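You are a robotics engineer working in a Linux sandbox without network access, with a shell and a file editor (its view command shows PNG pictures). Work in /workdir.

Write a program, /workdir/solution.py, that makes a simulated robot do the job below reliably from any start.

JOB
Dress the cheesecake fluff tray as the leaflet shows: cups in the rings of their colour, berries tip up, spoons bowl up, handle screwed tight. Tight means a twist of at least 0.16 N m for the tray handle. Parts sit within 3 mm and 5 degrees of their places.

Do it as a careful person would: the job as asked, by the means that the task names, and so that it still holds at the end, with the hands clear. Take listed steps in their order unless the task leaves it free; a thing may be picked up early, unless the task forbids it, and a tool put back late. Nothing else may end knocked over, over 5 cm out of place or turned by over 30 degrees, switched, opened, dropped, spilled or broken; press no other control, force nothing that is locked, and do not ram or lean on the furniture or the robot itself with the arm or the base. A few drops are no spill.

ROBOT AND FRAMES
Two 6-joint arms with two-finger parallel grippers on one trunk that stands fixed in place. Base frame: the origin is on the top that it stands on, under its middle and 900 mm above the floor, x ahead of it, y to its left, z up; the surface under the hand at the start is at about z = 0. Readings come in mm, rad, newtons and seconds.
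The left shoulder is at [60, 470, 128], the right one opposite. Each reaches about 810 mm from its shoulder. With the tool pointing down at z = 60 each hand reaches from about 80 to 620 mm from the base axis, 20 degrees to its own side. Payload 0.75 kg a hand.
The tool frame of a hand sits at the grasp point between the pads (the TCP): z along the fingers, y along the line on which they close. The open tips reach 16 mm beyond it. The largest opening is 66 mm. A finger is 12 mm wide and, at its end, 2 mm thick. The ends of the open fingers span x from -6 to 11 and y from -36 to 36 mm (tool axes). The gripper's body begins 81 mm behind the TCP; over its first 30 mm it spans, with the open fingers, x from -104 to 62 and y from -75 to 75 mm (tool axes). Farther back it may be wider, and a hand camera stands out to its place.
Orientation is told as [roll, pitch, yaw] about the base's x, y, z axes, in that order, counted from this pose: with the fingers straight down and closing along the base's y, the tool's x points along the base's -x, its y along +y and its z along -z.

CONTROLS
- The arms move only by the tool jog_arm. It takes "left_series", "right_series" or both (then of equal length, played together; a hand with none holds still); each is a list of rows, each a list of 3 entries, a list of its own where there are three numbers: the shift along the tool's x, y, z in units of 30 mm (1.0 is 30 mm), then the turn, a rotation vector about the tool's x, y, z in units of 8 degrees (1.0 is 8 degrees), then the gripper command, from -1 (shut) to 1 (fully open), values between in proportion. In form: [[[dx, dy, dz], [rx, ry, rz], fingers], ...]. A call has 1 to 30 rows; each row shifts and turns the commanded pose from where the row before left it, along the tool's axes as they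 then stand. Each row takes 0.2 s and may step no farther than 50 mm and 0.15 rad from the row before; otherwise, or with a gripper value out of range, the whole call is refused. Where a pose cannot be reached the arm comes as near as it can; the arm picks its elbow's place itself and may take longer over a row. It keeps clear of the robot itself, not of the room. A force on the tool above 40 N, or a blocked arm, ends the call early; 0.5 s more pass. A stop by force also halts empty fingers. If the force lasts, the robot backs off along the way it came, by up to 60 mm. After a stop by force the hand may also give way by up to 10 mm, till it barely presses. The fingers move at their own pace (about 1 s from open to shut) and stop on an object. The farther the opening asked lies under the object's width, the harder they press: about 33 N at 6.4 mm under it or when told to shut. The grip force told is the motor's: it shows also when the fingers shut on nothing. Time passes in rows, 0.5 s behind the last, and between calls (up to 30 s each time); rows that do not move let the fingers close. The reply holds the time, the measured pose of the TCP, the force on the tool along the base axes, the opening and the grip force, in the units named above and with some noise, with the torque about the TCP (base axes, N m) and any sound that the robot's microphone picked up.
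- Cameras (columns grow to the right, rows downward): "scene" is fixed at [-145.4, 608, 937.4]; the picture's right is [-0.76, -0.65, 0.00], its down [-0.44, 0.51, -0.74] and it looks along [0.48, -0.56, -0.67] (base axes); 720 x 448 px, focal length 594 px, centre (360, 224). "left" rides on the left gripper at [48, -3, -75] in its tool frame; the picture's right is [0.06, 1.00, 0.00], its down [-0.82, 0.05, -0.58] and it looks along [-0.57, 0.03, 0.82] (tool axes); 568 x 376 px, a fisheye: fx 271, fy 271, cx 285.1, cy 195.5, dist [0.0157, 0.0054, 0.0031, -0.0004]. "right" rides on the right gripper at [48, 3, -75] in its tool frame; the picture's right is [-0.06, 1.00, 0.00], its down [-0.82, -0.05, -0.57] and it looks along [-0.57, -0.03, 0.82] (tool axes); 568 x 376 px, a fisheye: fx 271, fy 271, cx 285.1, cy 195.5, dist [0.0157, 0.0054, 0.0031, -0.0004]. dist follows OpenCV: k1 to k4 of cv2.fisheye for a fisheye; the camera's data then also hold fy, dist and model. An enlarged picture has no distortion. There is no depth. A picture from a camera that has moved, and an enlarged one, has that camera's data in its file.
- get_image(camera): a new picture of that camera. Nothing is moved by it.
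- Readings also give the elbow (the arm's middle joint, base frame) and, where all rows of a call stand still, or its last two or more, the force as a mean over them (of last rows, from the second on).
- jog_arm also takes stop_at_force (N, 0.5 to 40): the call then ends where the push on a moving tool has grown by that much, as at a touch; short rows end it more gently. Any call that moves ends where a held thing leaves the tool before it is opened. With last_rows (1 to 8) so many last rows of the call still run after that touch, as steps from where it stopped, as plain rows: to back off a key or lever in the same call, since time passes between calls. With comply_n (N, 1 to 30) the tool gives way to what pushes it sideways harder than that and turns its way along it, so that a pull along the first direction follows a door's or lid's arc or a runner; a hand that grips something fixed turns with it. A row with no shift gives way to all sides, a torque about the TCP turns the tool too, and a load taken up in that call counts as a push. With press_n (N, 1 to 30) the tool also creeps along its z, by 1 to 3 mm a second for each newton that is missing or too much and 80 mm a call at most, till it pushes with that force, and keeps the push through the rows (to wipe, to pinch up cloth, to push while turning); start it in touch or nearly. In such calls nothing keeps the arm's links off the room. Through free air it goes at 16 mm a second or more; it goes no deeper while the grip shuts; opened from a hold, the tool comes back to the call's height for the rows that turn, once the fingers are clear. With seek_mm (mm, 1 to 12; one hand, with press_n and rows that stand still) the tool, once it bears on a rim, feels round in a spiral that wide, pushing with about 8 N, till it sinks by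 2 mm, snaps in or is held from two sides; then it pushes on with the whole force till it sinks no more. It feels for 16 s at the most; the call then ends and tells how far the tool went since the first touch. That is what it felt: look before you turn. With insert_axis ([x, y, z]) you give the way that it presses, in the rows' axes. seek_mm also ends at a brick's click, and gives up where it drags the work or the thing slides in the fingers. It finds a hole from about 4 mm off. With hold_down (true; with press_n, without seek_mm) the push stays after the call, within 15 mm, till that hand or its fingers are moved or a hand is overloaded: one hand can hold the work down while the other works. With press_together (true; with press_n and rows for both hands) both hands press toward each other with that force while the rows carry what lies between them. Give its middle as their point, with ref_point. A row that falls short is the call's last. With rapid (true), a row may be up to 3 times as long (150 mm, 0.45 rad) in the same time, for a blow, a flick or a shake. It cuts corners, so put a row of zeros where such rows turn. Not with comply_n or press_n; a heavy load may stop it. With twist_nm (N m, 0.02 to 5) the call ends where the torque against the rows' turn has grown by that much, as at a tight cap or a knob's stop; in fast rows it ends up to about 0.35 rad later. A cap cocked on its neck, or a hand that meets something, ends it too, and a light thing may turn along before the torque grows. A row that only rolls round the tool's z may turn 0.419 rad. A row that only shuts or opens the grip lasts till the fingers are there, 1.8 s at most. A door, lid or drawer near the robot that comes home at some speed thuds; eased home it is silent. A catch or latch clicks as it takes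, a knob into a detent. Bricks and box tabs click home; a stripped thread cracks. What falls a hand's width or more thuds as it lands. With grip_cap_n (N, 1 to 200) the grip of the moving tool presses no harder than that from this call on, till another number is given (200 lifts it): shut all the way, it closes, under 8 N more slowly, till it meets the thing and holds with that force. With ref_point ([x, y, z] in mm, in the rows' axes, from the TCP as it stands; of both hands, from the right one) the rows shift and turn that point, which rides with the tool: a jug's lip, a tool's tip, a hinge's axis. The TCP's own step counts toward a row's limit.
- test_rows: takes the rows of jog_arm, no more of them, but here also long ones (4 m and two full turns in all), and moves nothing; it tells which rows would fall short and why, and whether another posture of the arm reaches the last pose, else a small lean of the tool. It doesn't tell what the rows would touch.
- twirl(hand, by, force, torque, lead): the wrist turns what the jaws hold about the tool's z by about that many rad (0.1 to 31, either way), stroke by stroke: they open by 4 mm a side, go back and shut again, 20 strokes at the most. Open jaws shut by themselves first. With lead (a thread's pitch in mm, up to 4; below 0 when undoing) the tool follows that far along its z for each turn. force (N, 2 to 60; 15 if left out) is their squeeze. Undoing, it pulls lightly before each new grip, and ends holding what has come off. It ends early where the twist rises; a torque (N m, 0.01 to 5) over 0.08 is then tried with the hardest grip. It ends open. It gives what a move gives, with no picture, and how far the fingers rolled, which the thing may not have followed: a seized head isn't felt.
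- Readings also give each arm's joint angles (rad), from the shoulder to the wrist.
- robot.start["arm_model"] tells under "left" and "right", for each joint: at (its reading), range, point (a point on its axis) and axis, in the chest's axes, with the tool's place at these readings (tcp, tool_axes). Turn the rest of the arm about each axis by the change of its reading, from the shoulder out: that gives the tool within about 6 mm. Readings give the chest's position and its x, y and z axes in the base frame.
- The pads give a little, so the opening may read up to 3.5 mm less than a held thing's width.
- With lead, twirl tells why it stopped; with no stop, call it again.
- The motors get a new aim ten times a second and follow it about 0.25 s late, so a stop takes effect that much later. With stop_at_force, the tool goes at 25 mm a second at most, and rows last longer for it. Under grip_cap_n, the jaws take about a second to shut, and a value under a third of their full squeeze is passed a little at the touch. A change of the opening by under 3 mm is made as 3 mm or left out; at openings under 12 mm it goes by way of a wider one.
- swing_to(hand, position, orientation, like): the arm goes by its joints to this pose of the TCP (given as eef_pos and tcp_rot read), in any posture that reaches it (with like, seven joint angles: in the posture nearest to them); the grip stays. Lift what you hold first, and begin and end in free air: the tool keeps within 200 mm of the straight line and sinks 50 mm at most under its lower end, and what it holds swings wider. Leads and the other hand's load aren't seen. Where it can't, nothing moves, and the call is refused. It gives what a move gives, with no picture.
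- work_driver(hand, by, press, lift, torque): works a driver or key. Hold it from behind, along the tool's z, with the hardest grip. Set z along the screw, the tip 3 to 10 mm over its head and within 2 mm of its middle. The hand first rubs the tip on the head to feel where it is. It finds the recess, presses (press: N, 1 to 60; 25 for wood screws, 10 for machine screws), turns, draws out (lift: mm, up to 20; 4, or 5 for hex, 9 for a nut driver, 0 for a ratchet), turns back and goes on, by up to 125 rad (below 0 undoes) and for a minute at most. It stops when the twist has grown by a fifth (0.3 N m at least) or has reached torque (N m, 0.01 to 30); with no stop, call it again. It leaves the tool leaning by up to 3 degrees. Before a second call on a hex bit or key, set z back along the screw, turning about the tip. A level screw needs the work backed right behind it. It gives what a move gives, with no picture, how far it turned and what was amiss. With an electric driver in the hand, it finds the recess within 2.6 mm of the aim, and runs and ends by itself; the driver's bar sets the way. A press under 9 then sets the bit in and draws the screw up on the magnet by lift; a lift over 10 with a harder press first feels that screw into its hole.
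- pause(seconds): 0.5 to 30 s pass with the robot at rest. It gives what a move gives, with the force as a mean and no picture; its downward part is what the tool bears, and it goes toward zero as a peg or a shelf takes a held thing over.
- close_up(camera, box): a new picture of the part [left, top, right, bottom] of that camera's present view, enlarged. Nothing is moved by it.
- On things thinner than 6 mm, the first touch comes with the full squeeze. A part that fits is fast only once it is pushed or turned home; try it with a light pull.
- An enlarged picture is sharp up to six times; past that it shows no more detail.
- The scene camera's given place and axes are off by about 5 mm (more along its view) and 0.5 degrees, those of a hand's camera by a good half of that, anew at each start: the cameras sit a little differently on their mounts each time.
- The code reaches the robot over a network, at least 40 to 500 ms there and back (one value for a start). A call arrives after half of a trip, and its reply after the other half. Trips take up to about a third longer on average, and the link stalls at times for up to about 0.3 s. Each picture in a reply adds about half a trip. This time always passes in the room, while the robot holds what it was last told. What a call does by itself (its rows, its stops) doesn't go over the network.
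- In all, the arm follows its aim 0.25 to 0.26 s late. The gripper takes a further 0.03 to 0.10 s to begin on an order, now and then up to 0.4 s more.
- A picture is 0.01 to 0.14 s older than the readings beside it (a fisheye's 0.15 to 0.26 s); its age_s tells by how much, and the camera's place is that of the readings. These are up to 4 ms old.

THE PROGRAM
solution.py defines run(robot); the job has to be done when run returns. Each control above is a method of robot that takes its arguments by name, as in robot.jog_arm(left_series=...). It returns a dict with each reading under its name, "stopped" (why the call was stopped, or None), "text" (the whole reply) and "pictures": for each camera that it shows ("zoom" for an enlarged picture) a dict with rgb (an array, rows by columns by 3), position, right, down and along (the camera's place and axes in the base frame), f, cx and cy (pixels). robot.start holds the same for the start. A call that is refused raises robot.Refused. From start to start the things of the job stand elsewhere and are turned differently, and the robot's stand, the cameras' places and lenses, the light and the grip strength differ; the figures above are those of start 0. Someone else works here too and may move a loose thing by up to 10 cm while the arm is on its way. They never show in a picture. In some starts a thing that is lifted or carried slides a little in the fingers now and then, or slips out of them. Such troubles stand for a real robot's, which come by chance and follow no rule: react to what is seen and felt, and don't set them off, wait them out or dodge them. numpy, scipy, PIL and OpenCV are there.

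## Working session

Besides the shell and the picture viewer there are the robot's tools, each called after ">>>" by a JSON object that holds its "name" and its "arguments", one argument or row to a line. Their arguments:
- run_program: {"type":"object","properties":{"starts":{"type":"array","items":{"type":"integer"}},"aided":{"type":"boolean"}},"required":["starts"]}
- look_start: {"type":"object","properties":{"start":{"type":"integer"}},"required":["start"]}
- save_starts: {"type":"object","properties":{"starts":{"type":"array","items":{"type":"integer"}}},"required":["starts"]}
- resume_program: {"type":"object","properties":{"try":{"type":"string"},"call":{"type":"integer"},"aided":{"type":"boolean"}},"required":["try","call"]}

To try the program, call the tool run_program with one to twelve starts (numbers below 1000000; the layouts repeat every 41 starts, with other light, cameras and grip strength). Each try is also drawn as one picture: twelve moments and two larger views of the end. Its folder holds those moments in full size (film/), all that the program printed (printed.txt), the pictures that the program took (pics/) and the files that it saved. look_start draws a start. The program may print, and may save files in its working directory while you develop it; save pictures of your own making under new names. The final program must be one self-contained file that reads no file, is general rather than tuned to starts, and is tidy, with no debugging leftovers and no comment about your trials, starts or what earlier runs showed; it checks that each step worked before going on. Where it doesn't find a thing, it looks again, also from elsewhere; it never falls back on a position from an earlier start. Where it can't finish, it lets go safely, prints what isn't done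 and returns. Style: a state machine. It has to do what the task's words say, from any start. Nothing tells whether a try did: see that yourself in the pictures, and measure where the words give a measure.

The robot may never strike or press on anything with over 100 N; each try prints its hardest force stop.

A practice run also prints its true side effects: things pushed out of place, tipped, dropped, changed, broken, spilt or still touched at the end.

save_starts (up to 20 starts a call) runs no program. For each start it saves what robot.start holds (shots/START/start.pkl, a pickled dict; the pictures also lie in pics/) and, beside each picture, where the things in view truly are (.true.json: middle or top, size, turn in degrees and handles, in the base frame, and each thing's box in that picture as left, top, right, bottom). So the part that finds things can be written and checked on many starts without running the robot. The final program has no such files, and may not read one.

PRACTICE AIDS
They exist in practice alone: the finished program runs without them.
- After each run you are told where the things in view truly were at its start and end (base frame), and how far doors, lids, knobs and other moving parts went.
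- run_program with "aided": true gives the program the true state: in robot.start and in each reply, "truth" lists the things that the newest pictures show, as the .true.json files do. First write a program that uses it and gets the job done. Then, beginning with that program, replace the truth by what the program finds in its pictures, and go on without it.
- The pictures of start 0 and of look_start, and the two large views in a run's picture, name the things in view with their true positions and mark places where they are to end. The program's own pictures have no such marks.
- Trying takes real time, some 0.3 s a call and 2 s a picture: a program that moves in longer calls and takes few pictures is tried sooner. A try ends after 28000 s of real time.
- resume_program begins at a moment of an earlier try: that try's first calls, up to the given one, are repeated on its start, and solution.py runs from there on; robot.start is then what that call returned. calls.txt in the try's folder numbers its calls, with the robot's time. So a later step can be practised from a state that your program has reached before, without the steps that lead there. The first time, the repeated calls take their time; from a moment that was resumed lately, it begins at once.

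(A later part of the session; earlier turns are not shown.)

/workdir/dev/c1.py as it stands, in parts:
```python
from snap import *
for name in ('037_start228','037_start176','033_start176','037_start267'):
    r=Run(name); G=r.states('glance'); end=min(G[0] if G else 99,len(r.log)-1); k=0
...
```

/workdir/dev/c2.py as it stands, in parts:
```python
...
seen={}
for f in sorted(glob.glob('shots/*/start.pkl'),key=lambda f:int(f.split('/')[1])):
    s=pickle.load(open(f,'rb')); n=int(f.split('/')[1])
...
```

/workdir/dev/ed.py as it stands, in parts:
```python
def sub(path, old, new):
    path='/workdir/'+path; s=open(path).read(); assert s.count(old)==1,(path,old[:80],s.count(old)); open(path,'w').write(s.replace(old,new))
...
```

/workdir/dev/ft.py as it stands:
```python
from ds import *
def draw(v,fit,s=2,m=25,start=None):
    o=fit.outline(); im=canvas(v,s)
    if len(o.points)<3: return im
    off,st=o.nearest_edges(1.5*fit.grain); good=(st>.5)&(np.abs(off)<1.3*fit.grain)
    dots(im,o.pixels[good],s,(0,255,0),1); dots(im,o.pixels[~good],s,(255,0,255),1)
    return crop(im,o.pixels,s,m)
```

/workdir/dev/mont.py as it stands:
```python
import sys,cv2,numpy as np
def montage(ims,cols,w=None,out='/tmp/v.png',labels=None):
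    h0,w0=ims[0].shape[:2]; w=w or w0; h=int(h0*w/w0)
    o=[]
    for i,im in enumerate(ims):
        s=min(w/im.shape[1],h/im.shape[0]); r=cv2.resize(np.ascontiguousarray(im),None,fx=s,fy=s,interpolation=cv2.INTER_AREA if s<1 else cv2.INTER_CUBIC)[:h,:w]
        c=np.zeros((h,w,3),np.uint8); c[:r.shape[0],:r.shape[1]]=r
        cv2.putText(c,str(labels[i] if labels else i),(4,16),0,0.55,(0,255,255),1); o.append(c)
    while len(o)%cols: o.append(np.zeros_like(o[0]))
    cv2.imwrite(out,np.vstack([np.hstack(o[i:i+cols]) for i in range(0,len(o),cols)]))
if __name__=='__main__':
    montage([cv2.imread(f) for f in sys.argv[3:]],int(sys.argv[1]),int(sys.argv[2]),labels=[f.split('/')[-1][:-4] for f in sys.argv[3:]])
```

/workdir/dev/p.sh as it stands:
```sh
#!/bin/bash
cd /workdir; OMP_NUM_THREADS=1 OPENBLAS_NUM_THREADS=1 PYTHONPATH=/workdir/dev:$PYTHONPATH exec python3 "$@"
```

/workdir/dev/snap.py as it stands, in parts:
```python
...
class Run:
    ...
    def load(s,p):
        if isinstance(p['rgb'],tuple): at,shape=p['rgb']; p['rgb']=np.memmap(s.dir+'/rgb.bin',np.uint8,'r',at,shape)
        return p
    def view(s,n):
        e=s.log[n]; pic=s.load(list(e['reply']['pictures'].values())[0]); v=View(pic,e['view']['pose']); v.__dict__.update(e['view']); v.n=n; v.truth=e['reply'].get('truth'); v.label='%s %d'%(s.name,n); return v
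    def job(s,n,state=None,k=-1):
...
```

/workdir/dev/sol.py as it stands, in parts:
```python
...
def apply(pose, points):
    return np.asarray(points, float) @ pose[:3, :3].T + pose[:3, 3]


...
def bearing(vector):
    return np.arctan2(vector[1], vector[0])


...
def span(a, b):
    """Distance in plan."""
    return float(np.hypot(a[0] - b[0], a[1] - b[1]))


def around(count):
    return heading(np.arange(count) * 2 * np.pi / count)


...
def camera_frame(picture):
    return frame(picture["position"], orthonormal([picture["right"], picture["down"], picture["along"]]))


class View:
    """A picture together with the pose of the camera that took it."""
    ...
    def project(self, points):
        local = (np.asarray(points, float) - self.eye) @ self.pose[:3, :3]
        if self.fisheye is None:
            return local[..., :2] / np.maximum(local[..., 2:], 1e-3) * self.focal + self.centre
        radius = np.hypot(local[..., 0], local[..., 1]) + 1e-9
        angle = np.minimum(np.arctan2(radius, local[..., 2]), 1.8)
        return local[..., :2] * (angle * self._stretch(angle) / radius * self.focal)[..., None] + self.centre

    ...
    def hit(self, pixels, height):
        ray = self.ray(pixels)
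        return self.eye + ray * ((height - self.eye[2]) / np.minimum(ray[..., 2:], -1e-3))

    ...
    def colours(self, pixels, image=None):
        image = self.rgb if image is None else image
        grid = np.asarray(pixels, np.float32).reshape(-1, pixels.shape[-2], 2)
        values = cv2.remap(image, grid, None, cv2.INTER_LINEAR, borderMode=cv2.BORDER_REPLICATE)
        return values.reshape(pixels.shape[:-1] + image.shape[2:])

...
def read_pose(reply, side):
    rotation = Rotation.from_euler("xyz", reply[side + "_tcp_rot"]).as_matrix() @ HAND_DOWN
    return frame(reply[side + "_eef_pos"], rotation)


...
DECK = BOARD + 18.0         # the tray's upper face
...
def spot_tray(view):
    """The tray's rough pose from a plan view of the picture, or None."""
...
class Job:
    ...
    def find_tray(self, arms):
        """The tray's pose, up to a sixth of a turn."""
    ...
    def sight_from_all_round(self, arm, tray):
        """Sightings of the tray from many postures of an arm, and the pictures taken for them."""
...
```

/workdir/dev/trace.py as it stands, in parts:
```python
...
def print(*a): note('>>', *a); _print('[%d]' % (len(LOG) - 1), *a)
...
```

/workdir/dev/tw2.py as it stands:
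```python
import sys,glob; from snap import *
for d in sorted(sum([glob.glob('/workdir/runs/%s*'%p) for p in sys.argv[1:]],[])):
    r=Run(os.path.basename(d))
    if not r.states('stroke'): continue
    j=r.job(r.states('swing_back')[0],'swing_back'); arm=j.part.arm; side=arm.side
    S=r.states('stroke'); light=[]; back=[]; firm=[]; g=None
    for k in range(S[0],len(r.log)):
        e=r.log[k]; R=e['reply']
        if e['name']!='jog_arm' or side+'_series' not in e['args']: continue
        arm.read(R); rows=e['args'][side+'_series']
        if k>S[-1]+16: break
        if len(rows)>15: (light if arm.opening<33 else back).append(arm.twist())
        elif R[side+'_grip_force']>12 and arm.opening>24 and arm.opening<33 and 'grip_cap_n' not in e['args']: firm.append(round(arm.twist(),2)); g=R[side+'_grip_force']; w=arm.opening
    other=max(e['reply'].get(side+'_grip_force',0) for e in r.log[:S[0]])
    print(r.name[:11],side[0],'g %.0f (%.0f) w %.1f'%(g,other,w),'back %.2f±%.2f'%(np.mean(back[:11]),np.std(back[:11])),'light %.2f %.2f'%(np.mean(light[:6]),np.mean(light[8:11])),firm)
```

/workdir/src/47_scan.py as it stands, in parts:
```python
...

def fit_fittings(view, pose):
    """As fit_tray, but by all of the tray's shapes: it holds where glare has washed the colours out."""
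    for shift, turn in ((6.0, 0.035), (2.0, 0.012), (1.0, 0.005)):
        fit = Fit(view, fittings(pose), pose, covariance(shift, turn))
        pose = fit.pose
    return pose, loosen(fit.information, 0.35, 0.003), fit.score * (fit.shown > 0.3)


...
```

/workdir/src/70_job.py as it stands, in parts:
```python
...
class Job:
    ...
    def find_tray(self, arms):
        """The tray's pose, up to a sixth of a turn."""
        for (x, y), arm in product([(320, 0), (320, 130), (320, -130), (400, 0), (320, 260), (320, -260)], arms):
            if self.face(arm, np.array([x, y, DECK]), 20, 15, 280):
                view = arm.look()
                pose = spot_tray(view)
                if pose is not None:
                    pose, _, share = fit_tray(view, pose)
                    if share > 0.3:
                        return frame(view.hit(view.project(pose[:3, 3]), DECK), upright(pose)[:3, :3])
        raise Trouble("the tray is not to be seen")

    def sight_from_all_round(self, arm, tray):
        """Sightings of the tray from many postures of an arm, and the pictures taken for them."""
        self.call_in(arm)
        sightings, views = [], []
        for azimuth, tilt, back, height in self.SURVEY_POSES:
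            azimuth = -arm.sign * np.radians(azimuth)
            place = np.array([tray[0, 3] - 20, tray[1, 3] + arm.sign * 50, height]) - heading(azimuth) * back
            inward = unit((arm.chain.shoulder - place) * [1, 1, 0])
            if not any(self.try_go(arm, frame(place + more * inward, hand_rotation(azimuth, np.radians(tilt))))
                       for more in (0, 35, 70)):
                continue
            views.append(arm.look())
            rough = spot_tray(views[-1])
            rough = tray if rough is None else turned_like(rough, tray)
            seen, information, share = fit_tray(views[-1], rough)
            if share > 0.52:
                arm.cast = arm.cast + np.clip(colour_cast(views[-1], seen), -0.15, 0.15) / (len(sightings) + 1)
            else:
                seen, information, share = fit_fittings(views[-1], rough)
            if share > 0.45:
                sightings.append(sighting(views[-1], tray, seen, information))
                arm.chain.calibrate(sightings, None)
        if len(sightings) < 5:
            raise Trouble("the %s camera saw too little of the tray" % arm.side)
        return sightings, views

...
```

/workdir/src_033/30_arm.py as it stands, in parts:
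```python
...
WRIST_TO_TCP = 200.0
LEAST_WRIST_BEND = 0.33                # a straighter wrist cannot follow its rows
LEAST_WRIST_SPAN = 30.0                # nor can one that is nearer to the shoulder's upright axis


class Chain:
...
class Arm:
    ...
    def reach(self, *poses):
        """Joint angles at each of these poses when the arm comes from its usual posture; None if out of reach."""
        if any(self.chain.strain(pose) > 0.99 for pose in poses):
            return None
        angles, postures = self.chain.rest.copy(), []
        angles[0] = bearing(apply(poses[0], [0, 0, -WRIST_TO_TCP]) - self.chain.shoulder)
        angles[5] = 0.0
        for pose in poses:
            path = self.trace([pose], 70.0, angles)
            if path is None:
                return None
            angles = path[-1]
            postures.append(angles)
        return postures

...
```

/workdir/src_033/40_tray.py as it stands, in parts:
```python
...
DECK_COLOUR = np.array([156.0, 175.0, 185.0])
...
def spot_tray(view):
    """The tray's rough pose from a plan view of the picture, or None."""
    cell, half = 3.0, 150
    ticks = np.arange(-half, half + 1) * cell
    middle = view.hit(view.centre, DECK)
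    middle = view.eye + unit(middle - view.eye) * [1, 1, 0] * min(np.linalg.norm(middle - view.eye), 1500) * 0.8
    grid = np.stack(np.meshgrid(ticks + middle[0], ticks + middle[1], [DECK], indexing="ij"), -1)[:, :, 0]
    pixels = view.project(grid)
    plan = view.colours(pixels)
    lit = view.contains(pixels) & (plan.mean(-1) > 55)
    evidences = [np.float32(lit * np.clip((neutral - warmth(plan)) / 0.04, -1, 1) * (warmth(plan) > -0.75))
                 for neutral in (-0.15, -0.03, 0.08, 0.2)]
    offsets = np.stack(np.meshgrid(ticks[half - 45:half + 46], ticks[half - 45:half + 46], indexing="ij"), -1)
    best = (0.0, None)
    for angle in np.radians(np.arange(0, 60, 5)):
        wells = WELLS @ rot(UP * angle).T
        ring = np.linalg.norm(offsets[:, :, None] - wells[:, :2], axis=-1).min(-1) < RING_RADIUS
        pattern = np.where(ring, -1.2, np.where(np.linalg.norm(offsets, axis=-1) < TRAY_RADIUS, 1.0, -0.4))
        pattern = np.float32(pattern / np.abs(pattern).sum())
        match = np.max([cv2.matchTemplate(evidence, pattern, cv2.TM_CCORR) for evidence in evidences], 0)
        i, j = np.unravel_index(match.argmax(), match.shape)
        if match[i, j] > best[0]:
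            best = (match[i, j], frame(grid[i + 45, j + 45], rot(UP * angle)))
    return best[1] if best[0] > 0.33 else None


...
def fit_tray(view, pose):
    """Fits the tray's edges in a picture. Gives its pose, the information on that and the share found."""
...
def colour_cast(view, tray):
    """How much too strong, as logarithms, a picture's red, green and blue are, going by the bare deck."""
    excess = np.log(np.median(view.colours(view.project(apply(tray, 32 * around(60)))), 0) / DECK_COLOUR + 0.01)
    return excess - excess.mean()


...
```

```bash
cd /workdir && cp -r src src_037 && bash dev/p.sh dev/dry.py 037_start235 037_start218 037_start263 > /tmp/dryA.txt 2>&1; cat > /tmp/e.py <<'E'
import sys; sys.path.insert(0,'/workdir/dev')
from ed import sub
sub('src/30_arm.py','''        angles, postures = self.chain.rest.copy(), []
        angles[0] = bearing(apply(poses[0], [0, 0, -WRIST_TO_TCP]) - self.chain.shoulder)
        angles[5] = 0.0
''','''        angles, postures = USUAL_POSTURE.copy(), []
        angles[0] = self.chain.axes[0, 2] * bearing(apply(poses[0], [0, 0, -WRIST_TO_TCP]) - self.chain.shoulder)
''')
sub('src/30_arm.py','''LEAST_WRIST_SPAN = 30.0                # nor can one that is nearer to the shoulder's upright axis
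''','''LEAST_WRIST_SPAN = 30.0                # nor can one that is nearer to the shoulder's upright axis
USUAL_POSTURE = np.array([0.0, -0.1, 1.5, 0.0, 1.75, 0.0])     # joint angles: elbow up, fingers down
''')
sub('src/40_tray.py','for neutral in (-0.15, -0.03, 0.08, 0.2)]','for neutral in (-0.27, -0.15, -0.03, 0.08, 0.2, 0.33, 0.46)]')
sub('src/40_tray.py','''    excess = np.log(np.median(view.colours(view.project(apply(tray, 32 * around(60)))), 0) / DECK_COLOUR + 0.01)
    return excess - excess.mean()
''','''    deck = np.median(view.colours(view.project(apply(tray, 32 * around(60)))), 0)
    excess, washed_out = np.log(deck / DECK_COLOUR + 0.01), deck.min() > 205 and deck.max() > 245
    return np.zeros(3) if washed_out else np.clip(excess - excess.mean(), -0.3, 0.3)
''')
sub('src/47_scan.py','''def fit_fittings(view, pose):
    """As fit_tray, but by all of the tray's shapes: it holds where glare has washed the colours out."""
''','''def measure_tray(view, pose):
    """As fit_tray; where glare or a cast has spoilt the colours it goes by all of the tray's shapes."""
    seen, information, share = fit_tray(view, pose)
    if share > 0.52:
        return seen, information, share
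''')
sub('src/70_job.py','''                    pose, _, share = fit_tray(view, pose)
                    if share > 0.3:
''','''                    pose, _, share = measure_tray(view, pose)
                    if share > 0.45:
''')
sub('src/70_job.py','''            seen, information, share = fit_tray(views[-1], rough)
            if share > 0.52:
                arm.cast = arm.cast + np.clip(colour_cast(views[-1], seen), -0.15, 0.15) / (len(sightings) + 1)
            else:
                seen, information, share = fit_fittings(views[-1], rough)
            if share > 0.45:
''','''            seen, information, share = measure_tray(views[-1], rough)
            if share > 0.45:
                arm.cast = arm.cast + colour_cast(views[-1], seen) / (len(sightings) + 1)
''')
E
python3 /tmp/e.py && bash dev/build.sh dev/trace.py && bash dev/p.sh dev/lint.py && bash dev/p.sh dev/dry.py 037_start235 037_start218 037_start263 > /tmp/dryB.txt 2>&1; cat /tmp/dryA.txt; echo; cat /tmp/dryB.txt
```

```text
undefined set()
unused [] []
attrs? set()
long []
037_start235 18s 19 cuL t33 o65 j0.58 T33 s0.89 | cuL t32 o65 j0.58 T33 s0.89 | cuL t32 o65 j0.74 T33 s0.79 | cuL t33 o65 j0.58 T33 s0.78 | cuL t33 o65 j0.55 T33 s0.67 | cuL t33 o65 j0.55 T33 s0.68 | spR t46 o30 j1.45 T45 s0.89 | spR t46 o30 j1.32 T45 s0.80 | spR t47 o30 j0.96 T45 s0.84 | spR t46 o30 j1.15 T45 s0.64 | spR t45 o30 j1.33 T45 s0.69 | spR t46 o30 j1.09 T45 s0.57 | beR t23 o40 j1.31 T24 s0.96 | beR t23 o40 j0.72 T24 s0.95 | beR t23 o40 j0.64 T24 s0.84 | beR t23 o40 j0.63 T24 s0.83 | beR t24 o40 j0.63 T24 s0.75 | beR t23 o40 j0.63 T24 s0.77 | haR t25 o44 j1.23 T26 s0.87
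037_start218 19s 19 cuL t33 o65 j0.63 T33 s0.82 | cuL t32 o65 j0.65 T33 s0.82 | cuL t32 o65 j0.86 T33 s0.72 | cuL t33 o65 j0.58 T33 s0.72 | cuL t33 o65 j0.57 T33 s0.61 | cuL t33 o65 j0.58 T33 s0.61 | spR t51 o30 j1.39 T50 s0.93 | spR t46 o30 j1.22 T45 s0.87 | spR t46 o30 j1.26 T45 s0.90 | spR t45 o30 j1.16 T45 s0.71 | spR t46 o30 j0.89 T45 s0.74 | spR t46 o30 j0.85 T45 s0.63 | beR t30 o40 j1.34 T30 s0.96 | beR t30 o40 j1.29 T31 s0.96 | beR t24 o40 j0.65 T24 s0.92 | beR t24 o40 j0.65 T24 s0.90 | beR t23 o40 j0.65 T24 s0.82 | beR t23 o40 j0.67 T24 s0.84 | haR t25 o44 j1.17 T25 s0.93
037_start263 16s 19 cuL t33 o65 j0.63 T33 s0.90 | cuL t33 o65 j0.62 T33 s0.90 | cuL t32 o65 j0.77 T33 s0.79 | cuL t32 o65 j0.63 T33 s0.79 | cuL t33 o65 j0.60 T33 s0.68 | cuL t32 o65 j0.60 T33 s0.69 | spR t46 o30 j1.42 T45 s0.89 | spR t47 o30 j1.27 T45 s0.80 | spR t46 o30 j1.20 T45 s0.84 | spR t46 o30 j1.10 T45 s0.64 | spR t46 o30 j1.04 T45 s0.69 | spR t46 o30 j0.82 T45 s0.57 | beR t24 o40 j1.28 T24 s0.95 | beR t24 o40 j0.73 T24 s0.94 | beR t23 o40 j0.66 T24 s0.85 | beR t24 o40 j0.65 T24 s0.84 | beR t23 o40 j0.65 T24 s0.75 | beR t23 o40 j0.66 T24 s0.77 | haR t25 o44 j1.25 T26 s0.87

037_start235 15s 19 cuL t33 o65 j0.58 T33 s0.89 | cuL t32 o65 j0.58 T33 s0.89 | cuL t32 o65 j0.74 T33 s0.79 | cuL t33 o65 j0.58 T33 s0.78 | cuL t33 o65 j0.55 T33 s0.67 | cuL t33 o65 j0.55 T33 s0.68 | spR t46 o30 j1.45 T45 s0.89 | spR t46 o30 j1.32 T45 s0.80 | spR t47 o30 j0.96 T45 s0.84 | spR t46 o30 j1.15 T45 s0.64 | spR t45 o30 j1.33 T45 s0.69 | spR t46 o30 j1.09 T45 s0.57 | beR t23 o40 j1.31 T24 s0.96 | beR t23 o40 j0.72 T24 s0.95 | beR t23 o40 j0.64 T24 s0.84 | beR t23 o40 j0.63 T24 s0.83 | beR t24 o40 j0.63 T24 s0.75 | beR t23 o40 j0.63 T24 s0.77 | haR t25 o44 j1.23 T26 s0.87
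037_start218 16s 19 cuL t33 o65 j0.63 T33 s0.82 | cuL t32 o65 j0.65 T33 s0.82 | cuL t32 o65 j0.86 T33 s0.72 | cuL t33 o65 j0.58 T33 s0.72 | cuL t33 o65 j0.57 T33 s0.61 | cuL t33 o65 j0.58 T33 s0.61 | spR t51 o30 j1.39 T50 s0.93 | spR t46 o30 j1.22 T45 s0.87 | spR t46 o30 j1.26 T45 s0.90 | spR t45 o30 j1.16 T45 s0.71 | spR t46 o30 j0.89 T45 s0.74 | spR t46 o30 j0.85 T45 s0.63 | beR t30 o40 j1.34 T30 s0.96 | beR t30 o40 j1.29 T31 s0.96 | beR t24 o40 j0.65 T24 s0.92 | beR t24 o40 j0.65 T24 s0.90 | beR t23 o40 j0.65 T24 s0.82 | beR t23 o40 j0.67 T24 s0.84 | haR t25 o44 j1.17 T25 s0.93
037_start263 15s 19 cuL t33 o65 j0.63 T33 s0.90 | cuL t33 o65 j0.62 T33 s0.90 | cuL t32 o65 j0.77 T33 s0.79 | cuL t32 o65 j0.63 T33 s0.79 | cuL t33 o65 j0.60 T33 s0.68 | cuL t32 o65 j0.60 T33 s0.69 | spR t46 o30 j1.42 T45 s0.89 | spR t47 o30 j1.27 T45 s0.80 | spR t46 o30 j1.20 T45 s0.84 | spR t46 o30 j1.10 T45 s0.64 | spR t46 o30 j1.04 T45 s0.69 | spR t46 o30 j0.82 T45 s0.57 | beR t24 o40 j1.28 T24 s0.95 | beR t24 o40 j0.73 T24 s0.94 | beR t23 o40 j0.66 T24 s0.85 | beR t24 o40 j0.65 T24 s0.84 | beR t23 o40 j0.65 T24 s0.75 | beR t23 o40 j0.66 T24 s0.77 | haR t25 o44 j1.25 T26 s0.87
```

```bash
cd /workdir && for s in 235 247 248 263 267 268 269; do bash dev/p.sh dev/endstat.py 037_start$s; done 2>&1 | tail -24; bash dev/p.sh dev/s228.py 2>&1 | grep -v "^ \[\|^\[\[" | head -30; bash dev/p.sh dev/tw2.py 037 2>&1 | tail -14 | cut -c1-220
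```

```text
037_start235 tray [325.0, -11.0, 87.0] -90.0 last 956 954
  cup(-1,+1) be(-1,-0|0) 0.7/1.0;  cup(-1,+1) be(-1,+1|0) 1.2/0.0;  cup(+0,+0) be(-1,+1|0) 1.4/1.4;
 sp(+0,+2|4,-90) sp(+1,+2|3,-92) sp(+0,+3|4,-91) sp(-1,+2|3,-90) sp(-1,-2|3,-90) sp(+0,+1|4,-91)
037_start247 tray [326.0, -9.0, 87.0] -90.0 last 1079 1077
  cup(+0,-0) be(+0,-0|0) 0.3/0.0;  cup(+0,-1) be(+0,+1|0) 1.0/2.0;  cup(-1,+0) be(+0,-1|0) 1.0/1.4;
 sp(+0,+2|3,-90) sp(+0,+2|4,-90) sp(+0,+2|3,-90) sp(+0,+2|4,-90) sp(+0,+2|4,-90) sp(+0,+2|3,-91)
037_start248 tray [325.0, 42.0, 87.0] -90.0 last 1054 1052
  cup(+0,-0) be(+0,-0|0) 0.3/0.0;  cup(+0,+0) be(+0,+0|0) 0.0/0.0;  cup(-0,-1) be(-0,-1|0) 1.0/0.0;
 sp(+0,+2|4,-92) sp(+0,+2|3,-89) sp(-1,+1|2,-90) sp(-1,+0|0,-92) sp(-2,+0|0,-91) sp(+0,+2|4,-90)
037_start263 tray [326.0, -9.0, 87.0] -90.0 last 1294 1292
  cup(+0,+1) be(+0,+1|0) 1.0/0.0;  cup(-1,+2) be(-1,+2|0) 2.1/0.0;  cup(+0,+1) be(+1,+2|0) 2.2/1.4;
 sp(+1,+2|3,-91) sp(+1,+3|4,-91) sp(+0,-1|3,-90) sp(+0,+1|0,-91) sp(+0,+2|3,-92) sp(+1,+0|0,-91)
037_start267 tray [325.0, 41.0, 87.0] -90.0 last 1584 1582
  cup(+0,-0) be(-1,-1|0) 1.2/1.4;  cup(+0,-1) be(-1,-1|0) 1.4/1.0;  cup(+1,-1) be(+2,-1|0) 2.0/1.0;
 sp(+1,-2|2,-93) sp(+0,+2|3,-90) sp(+1,+2|3,-92) sp(+0,+2|3,-92) sp(+0,-1|0,-90) sp(+1,+2|4,-91)
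037_start268 tray [323.0, -10.0, 87.0] -90.0 last 1431 1429
  cup(+0,+1) be(-1,+1|0) 1.2/1.0;  cup(+0,-0) be(-1,-0|0) 0.7/1.0;  cup(+0,-1) be(+0,-1|0) 1.0/0.0;
 sp(+1,+2|4,-91) sp(+1,+2|3,-91) sp(+1,+3|4,-92) sp(+0,+3|4,-91) sp(+1,+0|0,-92) sp(+0,-3|4,-92)
037_start269 tray [326.0, -8.0, 87.0] -90.0 last 1449 1447
  cup(+1,-0) be(+1,+1|0) 1.6/1.0;  cup(+0,-1) be(-1,-0|0) 0.7/1.4;  cup(+0,-1) be(-1,-1|0) 1.4/1.0;  cup(+1,-1) be(-0,-2|0) 2.0/1.4;
 sp(+0,+2|4,-92) sp(+0,+2|4,-92) sp(+0,-2|3,-92) sp(+0,+2|4,-91) sp(+0,-1|0,-92) sp(+1,+0|0,-93)
Traceback (most recent call last):
  File "/workdir/dev/s228.py", line 13, in <module>
    ff=sol.fit_fittings
       ^^^^^^^^^^^^^^^^
AttributeError: module 'sol' has no attribute 'fit_fittings'
037_start17 r g 33 (34) w 27.6 back 0.00±0.02 light 0.00 0.05 [0.12, 0.31, 0.36]
037_start20 r g 23 (24) w 27.8 back -0.03±0.02 light 0.05 0.07 [0.24, 0.36, 0.2]
037_start21 l g 33 (34) w 27.3 back -0.01±0.03 light 0.02 0.07 [0.12, 0.18, 0.17, 0.41]
037_start22 r g 26 (27) w 28.1 back -0.01±0.02 light 0.04 0.08 [0.26, 0.32, 0.21]
037_start23 r g 34 (34) w 28.0 back -0.01±0.02 light 0.04 0.10 [0.24, 0.34, 0.23]
037_start24 r g 33 (34) w 27.5 back -0.01±0.02 light 0.05 0.07 [0.21, 0.34, 0.27]
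037_start24 l g 33 (34) w 27.7 back 0.00±0.03 light 0.03 0.06 [0.22, 0.25, 0.46]
037_start26 r g 33 (34) w 28.0 back -0.01±0.02 light 0.03 0.05 [0.14, 0.29, 0.3]
037_start26 l g 25 (26) w 28.2 back -0.01±0.02 light 0.03 0.05 [0.19, 0.21, 0.29, 0.18, 0.35]
037_start26 r g 33 (34) w 28.2 back 0.00±0.02 light 0.02 0.06 [0.3, 0.37, 0.27]
037_start26 r g 28 (29) w 27.5 back -0.00±0.01 light 0.03 0.08 [0.25, 0.28, 0.17, 0.31]
```

```bash
cd /workdir && sed -n 200,560p src/70_job.py
```

```text
        while poses:
            group = np.array([pose[:3, 3] for pose in poses if span(pose[:3, 3], poses[0][:3, 3]) < 190])
            poses = [pose for pose in poses if span(pose[:3, 3], poses[0][:3, 3]) >= 190]
            middle, points = np.median(group, 0), np.vstack([group, group + UP * kind.shape.height])
            views = [arm.look_at(points, 30) for turn in (0, -35) if self.face(arm, points.mean(0), turn, 32, 250)]
            for score, pose in table.find_standing(kind, views, middle, 180):
                shapes, doubt = [(kind.shape, pose), (kind.stand, pose)], covariance([1.5, 1.5, 0.5], 0.005)
                _, from_afar, _ = observe(overviews, shapes, pose, doubt, table.solids())
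                found.append((min(score, from_afar + 0.1), pose, views))
        return found

    # ---- choosing and planning

    def choose(self):
        """Picks the next seat in the leaflet's order and the part for it, or the step that is due."""
        table = self.table
        for self.part in table.parts:
            if self.part.lost and self.part.searches < self.SEARCHES:
                return self.search
        if any(part.lost or part.attempts >= self.ATTEMPTS for part in self.errands):
            self.errands = []
        if self.errands:
            self.seat, self.part = None, self.errands[0]
            return self.approach
        for kind in (Cup, Spoon, Berry, Handle):
            pairs = [(seat, part) for seat in table.seats for part in table.parts
                     if seat.kind is kind and table.is_open(seat, part) and (seat, part) not in self.barred
                     and not part.lost and part.attempts < self.ATTEMPTS]
            if pairs:
                self.seat, self.part = min(pairs, key=self.urgency)
                return self.approach if self.part.seat or self.table.on_tray(self.part.middle) else self.glance
            if kind in (Cup, Berry) and kind in self.unseen and self.inspections < self.INSPECTIONS:
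                return self.inspect
        self.seat = table.seats[-1]
        if self.seat.done and not self.tight and self.seat.part.attempts < self.ATTEMPTS:
            self.part = self.seat.part
            self.part.attempts += 1
            return self.screw
        return self.inspect if self.unseen and self.inspections < self.INSPECTIONS else self.finish

    def urgency(self, pair):
        """Fallen spoons and parts on the tray come first and go to the nearest seat; then the farthest is served."""
        seat, part = pair
        spot, shoulder = self.table.spot(seat), part.arm.chain.shoulder
        if self.table.on_tray(part.middle) or part.tipped and part.stand:
            return 0, span(part.middle, spot), 0
        return 1 + part.tipped, -round(span(spot, shoulder)), span(part.middle, shoulder)

    def takes(self, arm, room, only_to_stand=False):
        """The tool poses at which an arm can take the part, the best first."""
        part = self.part
        choices = [choice for choice in part.grasps() if not only_to_stand or part.can_be_stood(choice[1])]
        return (tool for _, tool in room.postures(arm, choices, part.opening, part.way_in))

    def plans(self):
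        """(arm, grasp, seat, goal): ways to take the part and set it down with the hand clear, the best first.

        A stray part that cannot go straight to its seat is stood up on the board, or else laid down there better.
        """
        part, table = self.part, self.table
        room, ways = table.room(part), []
        if self.seat and self.seat.offset is not None:
            put, grasp = self.seat.put
            if room.along(part.way_in(table.tray @ put @ grasp), hand_spheres(part.opening)) > 0:
                part.pose = table.tray @ put
                yield part.arm, grasp, self.seat, shifted(part.pose, -self.seat.offset)
            self.seat.offset = None
        stray = part.tipped or not part.seat and table.ground(part.middle) != BOARD
        if self.seat and not (part.tipped and part.stands_alone):
            ways.append((self.seat, self.seated_goals))
        if part.stands_alone and (stray or not self.seat):
            ways.append((None, self.standing_goals))
        if part.tipped:
            ways.append((None, self.lying_goals))
        for (seat, goals), part.opening, arm in product(ways, part.openings, self.by_distance(part.middle)):
            for tool in islice(self.takes(arm, room, goals != self.lying_goals), 40):
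                grasp = invert(part.pose) @ tool
                goal = self.best_goal(arm, grasp, seat, goals(arm, grasp))
                if goal is not None and self.can_carry(arm, grasp, goal):
                    yield arm, grasp, seat, goal

    def can_carry(self, arm, grasp, goal):
        """Whether a part that is to be turned up, or to go to the end of the arm's reach, can be got to its goal."""
        part = self.part
        put, lifted = shifted(goal, UP * part.over) @ grasp, arm.reach(shifted(part.pose, UP * part.lift) @ grasp)
        if arm.chain.strain(put) < 0.95 and not part.tipped or not lifted:
            return bool(lifted)
        spheres = np.vstack([hand_spheres(part.widths[1]), carried(invert(grasp), part.spheres())])
        farther = shifted(put, 4 * unit(put[:3, 3] - arm.chain.shoulder))
        return bool(self.table.room(part).route(arm, lifted[0], farther, spheres))

    def seated_goals(self, arm, grasp):
        """(penalty, pose) for the part in its seat."""
        part = self.part
        poses = [spun(part.pose, turn) for turn in ((0, np.pi) if part.shape.flat else part.azimuths)]
        return [(0.0, self.table.seated(self.seat, pose)) for pose in poses]

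    def standing_goals(self, arm, grasp):
        """(penalty, pose) for the part standing at a free place, leaning no more than it will right itself from."""
        shape = self.part.shape
        axis = -grasp[:3, 1] * np.sign(grasp[2, 0])
        return [(0.5 * (angle + rank), shape.resting(rot(UP * turn) @ rot(axis * np.radians(angle)), place))
                for rank, place in enumerate(self.table.free_places(self.part, arm))
                for turn in Part.azimuths[::2] for angle in (0, 7, 13, 19)]

    def lying_goals(self, arm, grasp):
        """(penalty, pose) for the part as it lies now, but where and so turned that it can be taken to be stood up."""
        part, table, room, seat = self.part, self.table, self.table.room(self.part), self.seat
        for taker in (arm, self.other(arm)):
            regrasps = [regrasp for regrasp in part.regrasps() if part.stands_alone or not seat
                        or self.best_goal(taker, regrasp, seat, self.seated_goals(taker, regrasp)) is not None]
            poses = [part.shape.resting(rot(UP * turn) @ part.pose[:3, :3], place)
                     for place in table.free_places(part, arm, taker) * bool(regrasps) for turn in Part.azimuths[::2]]
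            poses = [pose for pose in poses if table.on_board(part.shape.corners(pose), 20).all()
                     and room.along([shifted(pose, UP * (25 if part.shape.flat else 15))], part.spheres()) > 8]
            choices = [(0.0, pose @ regrasp, pose) for regrasp in regrasps for pose in poses]
            good = list(islice(room.postures(taker, choices, part.opening, part.way_in), 60))
            if good:
                return [(0.2 * rank, pose) for rank, (_, _, pose) in enumerate(good)]
        return []

    def best_goal(self, arm, grasp, seat, goals):
        """The goal that suits the hand best, or None."""
        part = self.part
        room = self.table.room(part, seat and seat.rests_on and seat.rests_on.part)
        puts = room.postures(arm, [(penalty, goal @ grasp, goal) for penalty, goal in goals], part.opening,
                             lambda tool: [shifted(tool, UP * part.over)] + part.way_in(tool))
        return next((goal for _, _, goal in puts), None)

    # ---- one part after the other

    def glance(self):
        """Looks down on the part on the way to it, to see that it and the things round it are where they were."""
        point = self.part.middle
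        views = self.watch(self.by_distance(point)[0], point, [(0, 16, 280)])
        return self.approach if self.roll_call(views) else self.choose

    def roll_call(self, views, *without):
        """Notes which loose parts the pictures ought to show and do not. Tells whether all were there."""
        table, missing = self.table, []
        for part in table.parts:
            near = [view for view in views if np.linalg.norm(view.eye - part.middle) < 360]
            if near and not (part.lost or part.seat or part.stand or part in without):
                pivot, doubt = frame(part.middle), covariance([3, 3, 1], 0.01)
                seen, score, shown = observe(near, [(part.shape, part.pose)], pivot, doubt, table.solids(part))
                if shown > 0.7 and score < 0.7 * part.sure:
                    missing.append(part)
                elif score > part.sure and span(seen[:3, 3], part.middle) > 4:
                    part.pose = shifted(part.pose, (seen[:3, 3] - part.middle) * [1, 1, 0])
        for part in missing:
            self.lose(part)
        return not missing

    def approach(self):
        """Brings the open hand near the part and sees exactly where it stands."""
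        part, table, due = self.part, self.table, self.seat
        for arm, grasp, seat, goal in islice(self.plans(), 6):
            self.call_in(arm)
            if abs(arm.opening - part.opening) > 2:
                arm.set_opening(part.opening)
            if self.try_go(arm, part.way_in(part.pose @ grasp)[0]):
                part.arm, self.grasp, self.seat, self.goal = arm, grasp, seat, goal
                break
        else:
            self.barred |= {(seat, part) for seat in table.seats if seat is due or part.tipped and part.stands_alone}
            self.errands = []
            stuck = all((seat, part) in self.barred for seat in table.seats if table.is_open(seat, part))
            return self.make_room if due and stuck and not part.seat else self.choose
        part.attempts += 1
        if due and due.offset is not None:
            return self.grip
        view = self.picture_of(part.pose)
        if not self.sight_part(view):
            self.lose(part)
        if not self.roll_call([view], part) or part.lost:
            return self.choose
        way = part.way_in(part.pose @ self.grasp)
        return self.grip if table.room(part).along(way, hand_spheres(part.opening)) > -1 else self.choose

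    def sight_part(self, view):
        """Corrects the part's pose by a picture from the hand that hovers over it. Tells whether that shows it."""
        part, table, pose = self.part, self.table, self.part.pose
        others, doubt = table.solids(part), covariance([2.5, 2.5, 1.3], [0.01, 0.01, 0])
        if part.seat:
            seen = self.sight_seat(part.seat, part.arm.look())
            pose, doubt = seen @ pose, covariance([2.0, 2.0, 0.5], [0.01, 0.01, 0])
            if part.stand:
                part.pose = pose
                return True
        elif part.tipped:
            doubt = covariance(2.0, [0.03, 0.03, 0.07])
        stands = [stand for stand in table.stands if span(stand[1][:3, 3], pose[:3, 3]) < 6 and not part.tipped]
        if stands:
            others = [solid for solid in others if span(solid[1][:3, 3], pose[:3, 3]) > 6]
        pivot = frame(apply(pose, UP * part.waist * part.tipped))
        fit = Fit(view, [(part.shape, pose)] + stands, pivot, doubt, others)
        if fit.score > part.sure:
            pose = fit.pose @ invert(pivot) @ pose
            part.pose = frame(pose[:3, 3], part.pose[:3, :3]) if lean(pose) < np.radians(4) else pose
        return fit.score > part.sure

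    def picture_of(self, pose):
        """A picture from the working hand of the part at this pose."""
        arm = self.part.arm
        return arm.look() if isinstance(self.part, Cup) else arm.look_at(self.part.shape.corners(pose), 45)

    def sight_seat(self, seat, view, insist=False):
        """The move from where a seat is believed to where the working hand's camera sees it."""
        part, table = self.part, self.table
        spot = table.spot(seat)
        held = [(part.shape, part.pose if self.held is None else view.hand @ self.held)]
        seen = table.sight_tray(view, spot, part, held=held)
        if seen is None and insist:
            raise TrayMoved("the tray is not where it was")
        seen = np.eye(4) if seen is None else seen
        if seat.kind is Spoon:
            sleeve = frame(apply(seen, spot - UP * 0.5))
            others = [(shape, seen @ pose) for shape, pose in table.things(part)] + held
            view = part.arm.look_at(apply(sleeve, UP * SLEEVE.height))
            fit = Fit(view, [(SLEEVE, sleeve)], sleeve, covariance([0.8, 0.8, 0.2], 0.001), others)
            if fit.score > 0.4:
                seen = fit.pose @ invert(sleeve) @ seen
        return seen

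    def grip(self):
        """Takes the part and lifts it; by very little if it only has to be shifted in its seat."""
        part, arm = self.part, self.part.arm
        grasp, self.engaged, self.replans = part.pose @ self.grasp, True, 0
        arm.move(*part.way_in(grasp)[1:], stride=12)
        arm.settle(grasp, within=(0.7, 0.7, 1.2))
        if part.tipped and part.shape.flat:
            arm.move(shifted(grasp, -UP * 6), stride=3, free=False)
        arm.set_opening(0, part.force)
        held = invert(arm.pose) @ part.pose
        self.held = shifted(held, [0, -apply(held @ self.grasp, PINCH)[1], 0])
        slight = self.seat and self.seat.offset is not None
        if part.seat:
            part.seat.vacate()
        if not part.widths[0] < arm.opening < part.widths[1]:
            self.held = None
            self.lose(part)
            raise Trouble("the fingers did not close on the %s" % part.name)
        self.errands = [other for other in self.errands if other is not part]
        if slight:
            return self.touch_down
        arm.move(arm.aimed(shifted(grasp, UP * part.lift)), stride=10)
        return self.carry

    def holds(self):
        return self.held is not None and self.part.arm.opening > self.part.widths[0] / 2

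    def check_hold(self):
        if not self.holds():
            raise Trouble("the fingers do not hold the %s" % self.part.name)

    def carry(self):
        """Brings the part over its goal and aims it there, from high and again from low."""
        part, arm = self.part, self.part.arm
        self.check_hold()
        if not self.try_go(arm, shifted(self.goal, UP * part.over) @ invert(self.held)):
            return self.set_aside if self.seat else self.let_go
        if not self.seat:
            self.hold_at(part.over, (0.8, 0.8, 3.0))
            return self.let_go
        if not self.aim() and part.stands_alone:
            print("The %s is not in the fingers as it was taken." % part.name)
            return self.set_aside
        self.hold_at(part.low, (1.2, 1.2, 3.0))
        self.aim()
        return self.lower

    def aim(self):
        """Sees how the part sits in the fingers and where its seat lies. Tells whether the part was made out."""
        part, arm, seat = self.part, self.part.arm, self.seat
        self.check_hold()
        view = self.picture_of(arm.pose @ self.held)
        made_out = self.sight_held(view)
        if isinstance(part, Spoon):
            end = arm.look_at(apply(view.hand, self.held[:3, 3]))
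            tilt = 5.0 if seat.blocked else 0.9
            self.held = invert(end.hand) @ true_spoon(end, end.hand @ self.held, apply(end.hand, PINCH), tilt)
        seen = self.sight_seat(seat, view if isinstance(part, Cup) else arm.look(), not self.tray_confirmed)
        aside = part.probe * (0, 1, -1, 2, -2)[seat.blocked % 5] * facing(view.hand)
        self.goal = frame(apply(seen, self.table.spot(seat)) + seat.bias + aside, self.goal[:3, :3])
        return made_out

    def sight_held(self, view):
        """Corrects the part's pose in the fingers by a picture, twice if it has slid far. Tells if that shows it."""
        part, pinch, to_beat = self.part, frame(apply(view.hand, PINCH)), self.part.sure
        doubt = covariance(*part.slide, rot(UP * bearing(facing(view.hand))))
        for growth in (1.0, 2.5, 2.5):
            pose = view.hand @ self.held
            fit = Fit(view, [(part.shape, pose)], pinch, doubt * growth ** 2, self.table.solids(part))
            if fit.score > to_beat:
                to_beat, self.held = fit.score + 0.04, invert(view.hand) @ fit.pose @ invert(pinch) @ pose
                if np.linalg.norm((fit.pose - pinch)[:3, 3]) < 5:
                    break
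        return to_beat > part.sure

    def hold_at(self, height, within):
        """Brings the part's foot to rest at a height over its goal."""
        arm, foot = self.part.arm, self.held[:3, 3]
        target = shifted(self.goal, UP * height) @ invert(self.held)
        if np.linalg.norm(arm.miss(target, foot) / within) > 1:
            arm.move(arm.aimed(target, foot), stride=12)
            arm.settle(target, foot, within)

    def sink_to(self, height):
        """Lowers the part slowly toward a height over its goal. Tells how far above that it stays."""
        arm, foot = self.part.arm, self.held[:3, 3]
        target = shifted(self.goal, UP * height) @ invert(self.held)
        arm.move(arm.aimed(target, foot), stride=4.5, free=False)
        return arm.miss(target, foot)[2]

    def lower(self):
        """Lowers the part into its seat, and makes sure that it goes in. The hand follows where a sleeve leads it."""
        part = self.part
        self.hold_at(part.low, (0.6, 0.6, 2.5))
        for height in part.descent:
            if self.sink_to(height) > part.lag:
                self.seat.blocked += 1
                raise Trouble("the %s does not go into its seat" % part.name)
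            if part.stand:
                self.goal = shifted(self.goal, (part.arm.pose @ self.held - self.goal)[:3, 3] * [0.6, 0.6, 0])
        return self.touch_down

    def touch_down(self):
        """Trues the part up just over its place and sets it down; a berry again if the hand drifts on the way."""
        part, arm, foot = self.part, self.part.arm, self.held[:3, 3]
        put = shifted(self.goal, UP * part.descent[-1]) @ invert(self.held)
        for _ in range(3 if isinstance(part, Berry) else 1):
            arm.settle(put, foot, (0.5, 0.9, 2.5) if part.stand else (0.7, 0.7, 1.8), tries=4, free=False)
            for height in part.depth - (np.arange(4) * 3 if part.stand else np.arange(3) * 1.5):
                short = self.sink_to(height)
                if short > 1.6 if part.stand else height + short < 1.5:
                    break
            if span(apply(arm.pose, foot), self.goal[:3, 3]) < 0.9:
                break
        if part.stand:
            arm.move(shifted(arm.pose, -UP * 0.3), free=False)
        return self.release

    def release(self):
        part, seat = self.part, self.seat
        self.check_hold()
        part.pose = self.table.seated(seat, self.goal)
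        seat.take(part)
        seat.put = invert(self.table.tray) @ part.arm.pose @ self.held, invert(self.held)
        self.unseen.add(type(part))
        self.strokes *= seat.kind is not Handle
        self.open_and_withdraw()
        return self.check

    def open_and_withdraw(self):
        part, arm = self.part, self.part.arm
        self.held, self.engaged = None, False
        self.barred.clear()
        arm.set_opening(part.opening)
        arm.move(*part.way_in(arm.pose)[1::-1], stride=12)

    def check(self):
```

```bash
cd /workdir && cat > dev/s228.py <<'E'
from snap import *
import traceback
for name in ('037_start228','037_start176','037_start267','037_start269'):
    r=Run(name); job=r.job(0); out=[]
    mt=sol.measure_tray
    def f2(v,p):
        o=mt(v,p); out.append('%d/%d:%.0f'%(100*fit_tray(v,p)[2],100*o[2],span(o[0][:3,3],p[:3,3]))); return o
    sol.measure_tray=f2
    try:
        if '228' in name:
            for n in (3,9,11,13,15,17,19,21,23,25,27):
                v=r.view(n); s=spot_tray(v); print(n,None if s is None else (s[:3,3],np.round(measure_tray(v,s)[2],2),colour_cast(v,s).round(2).tolist()),end='; ')
            print()
        else:
            t=job.find_tray(job.arms)
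            for a in job.arms: s,v=job.sight_from_all_round(a,t); print(name,a.side,len(s),len(v),a.cast.round(2).tolist())
    except Exception: traceback.print_exc()
    sol.measure_tray=mt; print(' '.join(out))
E
bash dev/p.sh dev/s228.py 2>&1 | tail -20 | cut -c1-1200
cat > dev/c3.py <<'E'
from snap import *
import glob
bad=0; n=0; none=0
for f in sorted(glob.glob('shots/*/start.pkl'),key=lambda f:int(f.split('/')[1])):
    s=pickle.load(open(f,'rb'))
    for side in ('left','right'):
        p=s['pictures'][side]; v=View(p,camera_frame(p)); v.rgb=np.float32(v.rgb); v.opening=65.9; v.hand=read_pose(s,side)
        t=spot_tray(v); n+=1
        if t is None: none+=1; continue
        q,_,sh=measure_tray(v,t); c=v.hit(v.project(q[:3,3]),DECK)
        d=min(span(c,np.array([325,y,0])) for y in (-10,40))
        if d>45 or sh<=0.45: print(f.split('/')[1],side,c,'%.2f'%sh,'FALSE' if sh>0.45 else '')
print(n,none)
E
timeout 280 bash dev/p.sh dev/c3.py 2>&1 | tail -30
```

```text
                 ~~~~~~~~^^
  File "/workdir/dev/sol.py", line 474, in look
    return self._view(lambda: self.robot.get_image(camera=self.side)["pictures"][self.side])
           ~~~~~~~~~~^^^^^^^^^^^^^^^^^^^^^^^^^^^^^^^^^^^^^^^^^^^^^^^^^^^^^^^^^^^^^^^^^^^^^^^
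  File "/workdir/dev/sol.py", line 460, in _view
    pictures += [take() for level in (2.0, 2.6) if grain(pictures[0]["rgb"]) > level]
                 ~~~~^^
  File "/workdir/dev/sol.py", line 474, in <lambda>
    return self._view(lambda: self.robot.get_image(camera=self.side)["pictures"][self.side])
                              ~~~~~~~~~~~~~~~~~~~~~~~~~~~~~~~~~~~~~~~~~~~~~~~~~~^^^^^^^^^^^
KeyError: 'right'
3 (array([327. , -16.5,  82. ]), np.float64(0.78), [0.3, -0.05, -0.25]); 9 (array([322.9, -10.6,  82. ]), np.float64(0.79), [0.3, -0.05, -0.25]); 11 (array([323.3, -13.4,  82. ]), np.float64(0.79), [0.3, -0.05, -0.25]); 13 (array([319.6,  -8.3,  82. ]), np.float64(0.73), [0.3, -0.05, -0.25]); 15 (array([321.1,  -7.2,  82. ]), np.float64(0.77), [0.3, -0.05, -0.25]); 17 (array([319.5,  -7.5,  82. ]), np.float64(0.78), [0.3, -0.05, -0.25]); 19 None; 21 (array([320.6,  -7.2,  82. ]), np.float64(0.78), [0.3, -0.05, -0.25]); 23 (array([320.6,  -7.1,  82. ]), np.float64(0.77), [0.3, -0.05, -0.25]); 25 (array([319.9,  -5.5,  82. ]), np.float64(0.77), [0.3, -0.05, -0.25]); 27 (array([318.2,  -9.9,  82. ]), np.float64(0.7), [0.29, -0.05, -0.25]); 

037_start176 right 10 10 [0.0, -0.0, 0.0]
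037_start176 left 10 10 [0.02, 0.02, -0.04]
66/66:1 62/62:1 63/63:1 65/65:1 63/63:2 69/69:1 74/74:0 69/69:1 75/75:1 63/63:2 70/70:3 55/55:4 20/62:2 39/64:0 29/52:2 55/55:1 57/57:0 30/58:1 40/59:1 16/47:3 40/49:1
54/54:4 41/64:2 59/59:1 49/69:1 54/54:1 30/55:1 61/61:2 65/65:0 48/75:2
037_start269 right 10 10 [0.0, 0.0, -0.0]
037_start269 left 10 10 [0.02, -0.0, -0.01]
60/60:1 61/61:2 60/60:1 61/61:3 62/62:0 67/67:1 77/77:0 67/67:1 59/59:1 62/62:1 66/66:0 67/67:3 28/65:2 44/61:1 27/53:1 52/62:2 52/52:0 46/63:1 39/60:1 18/46:4 42/47:1
182 47
```

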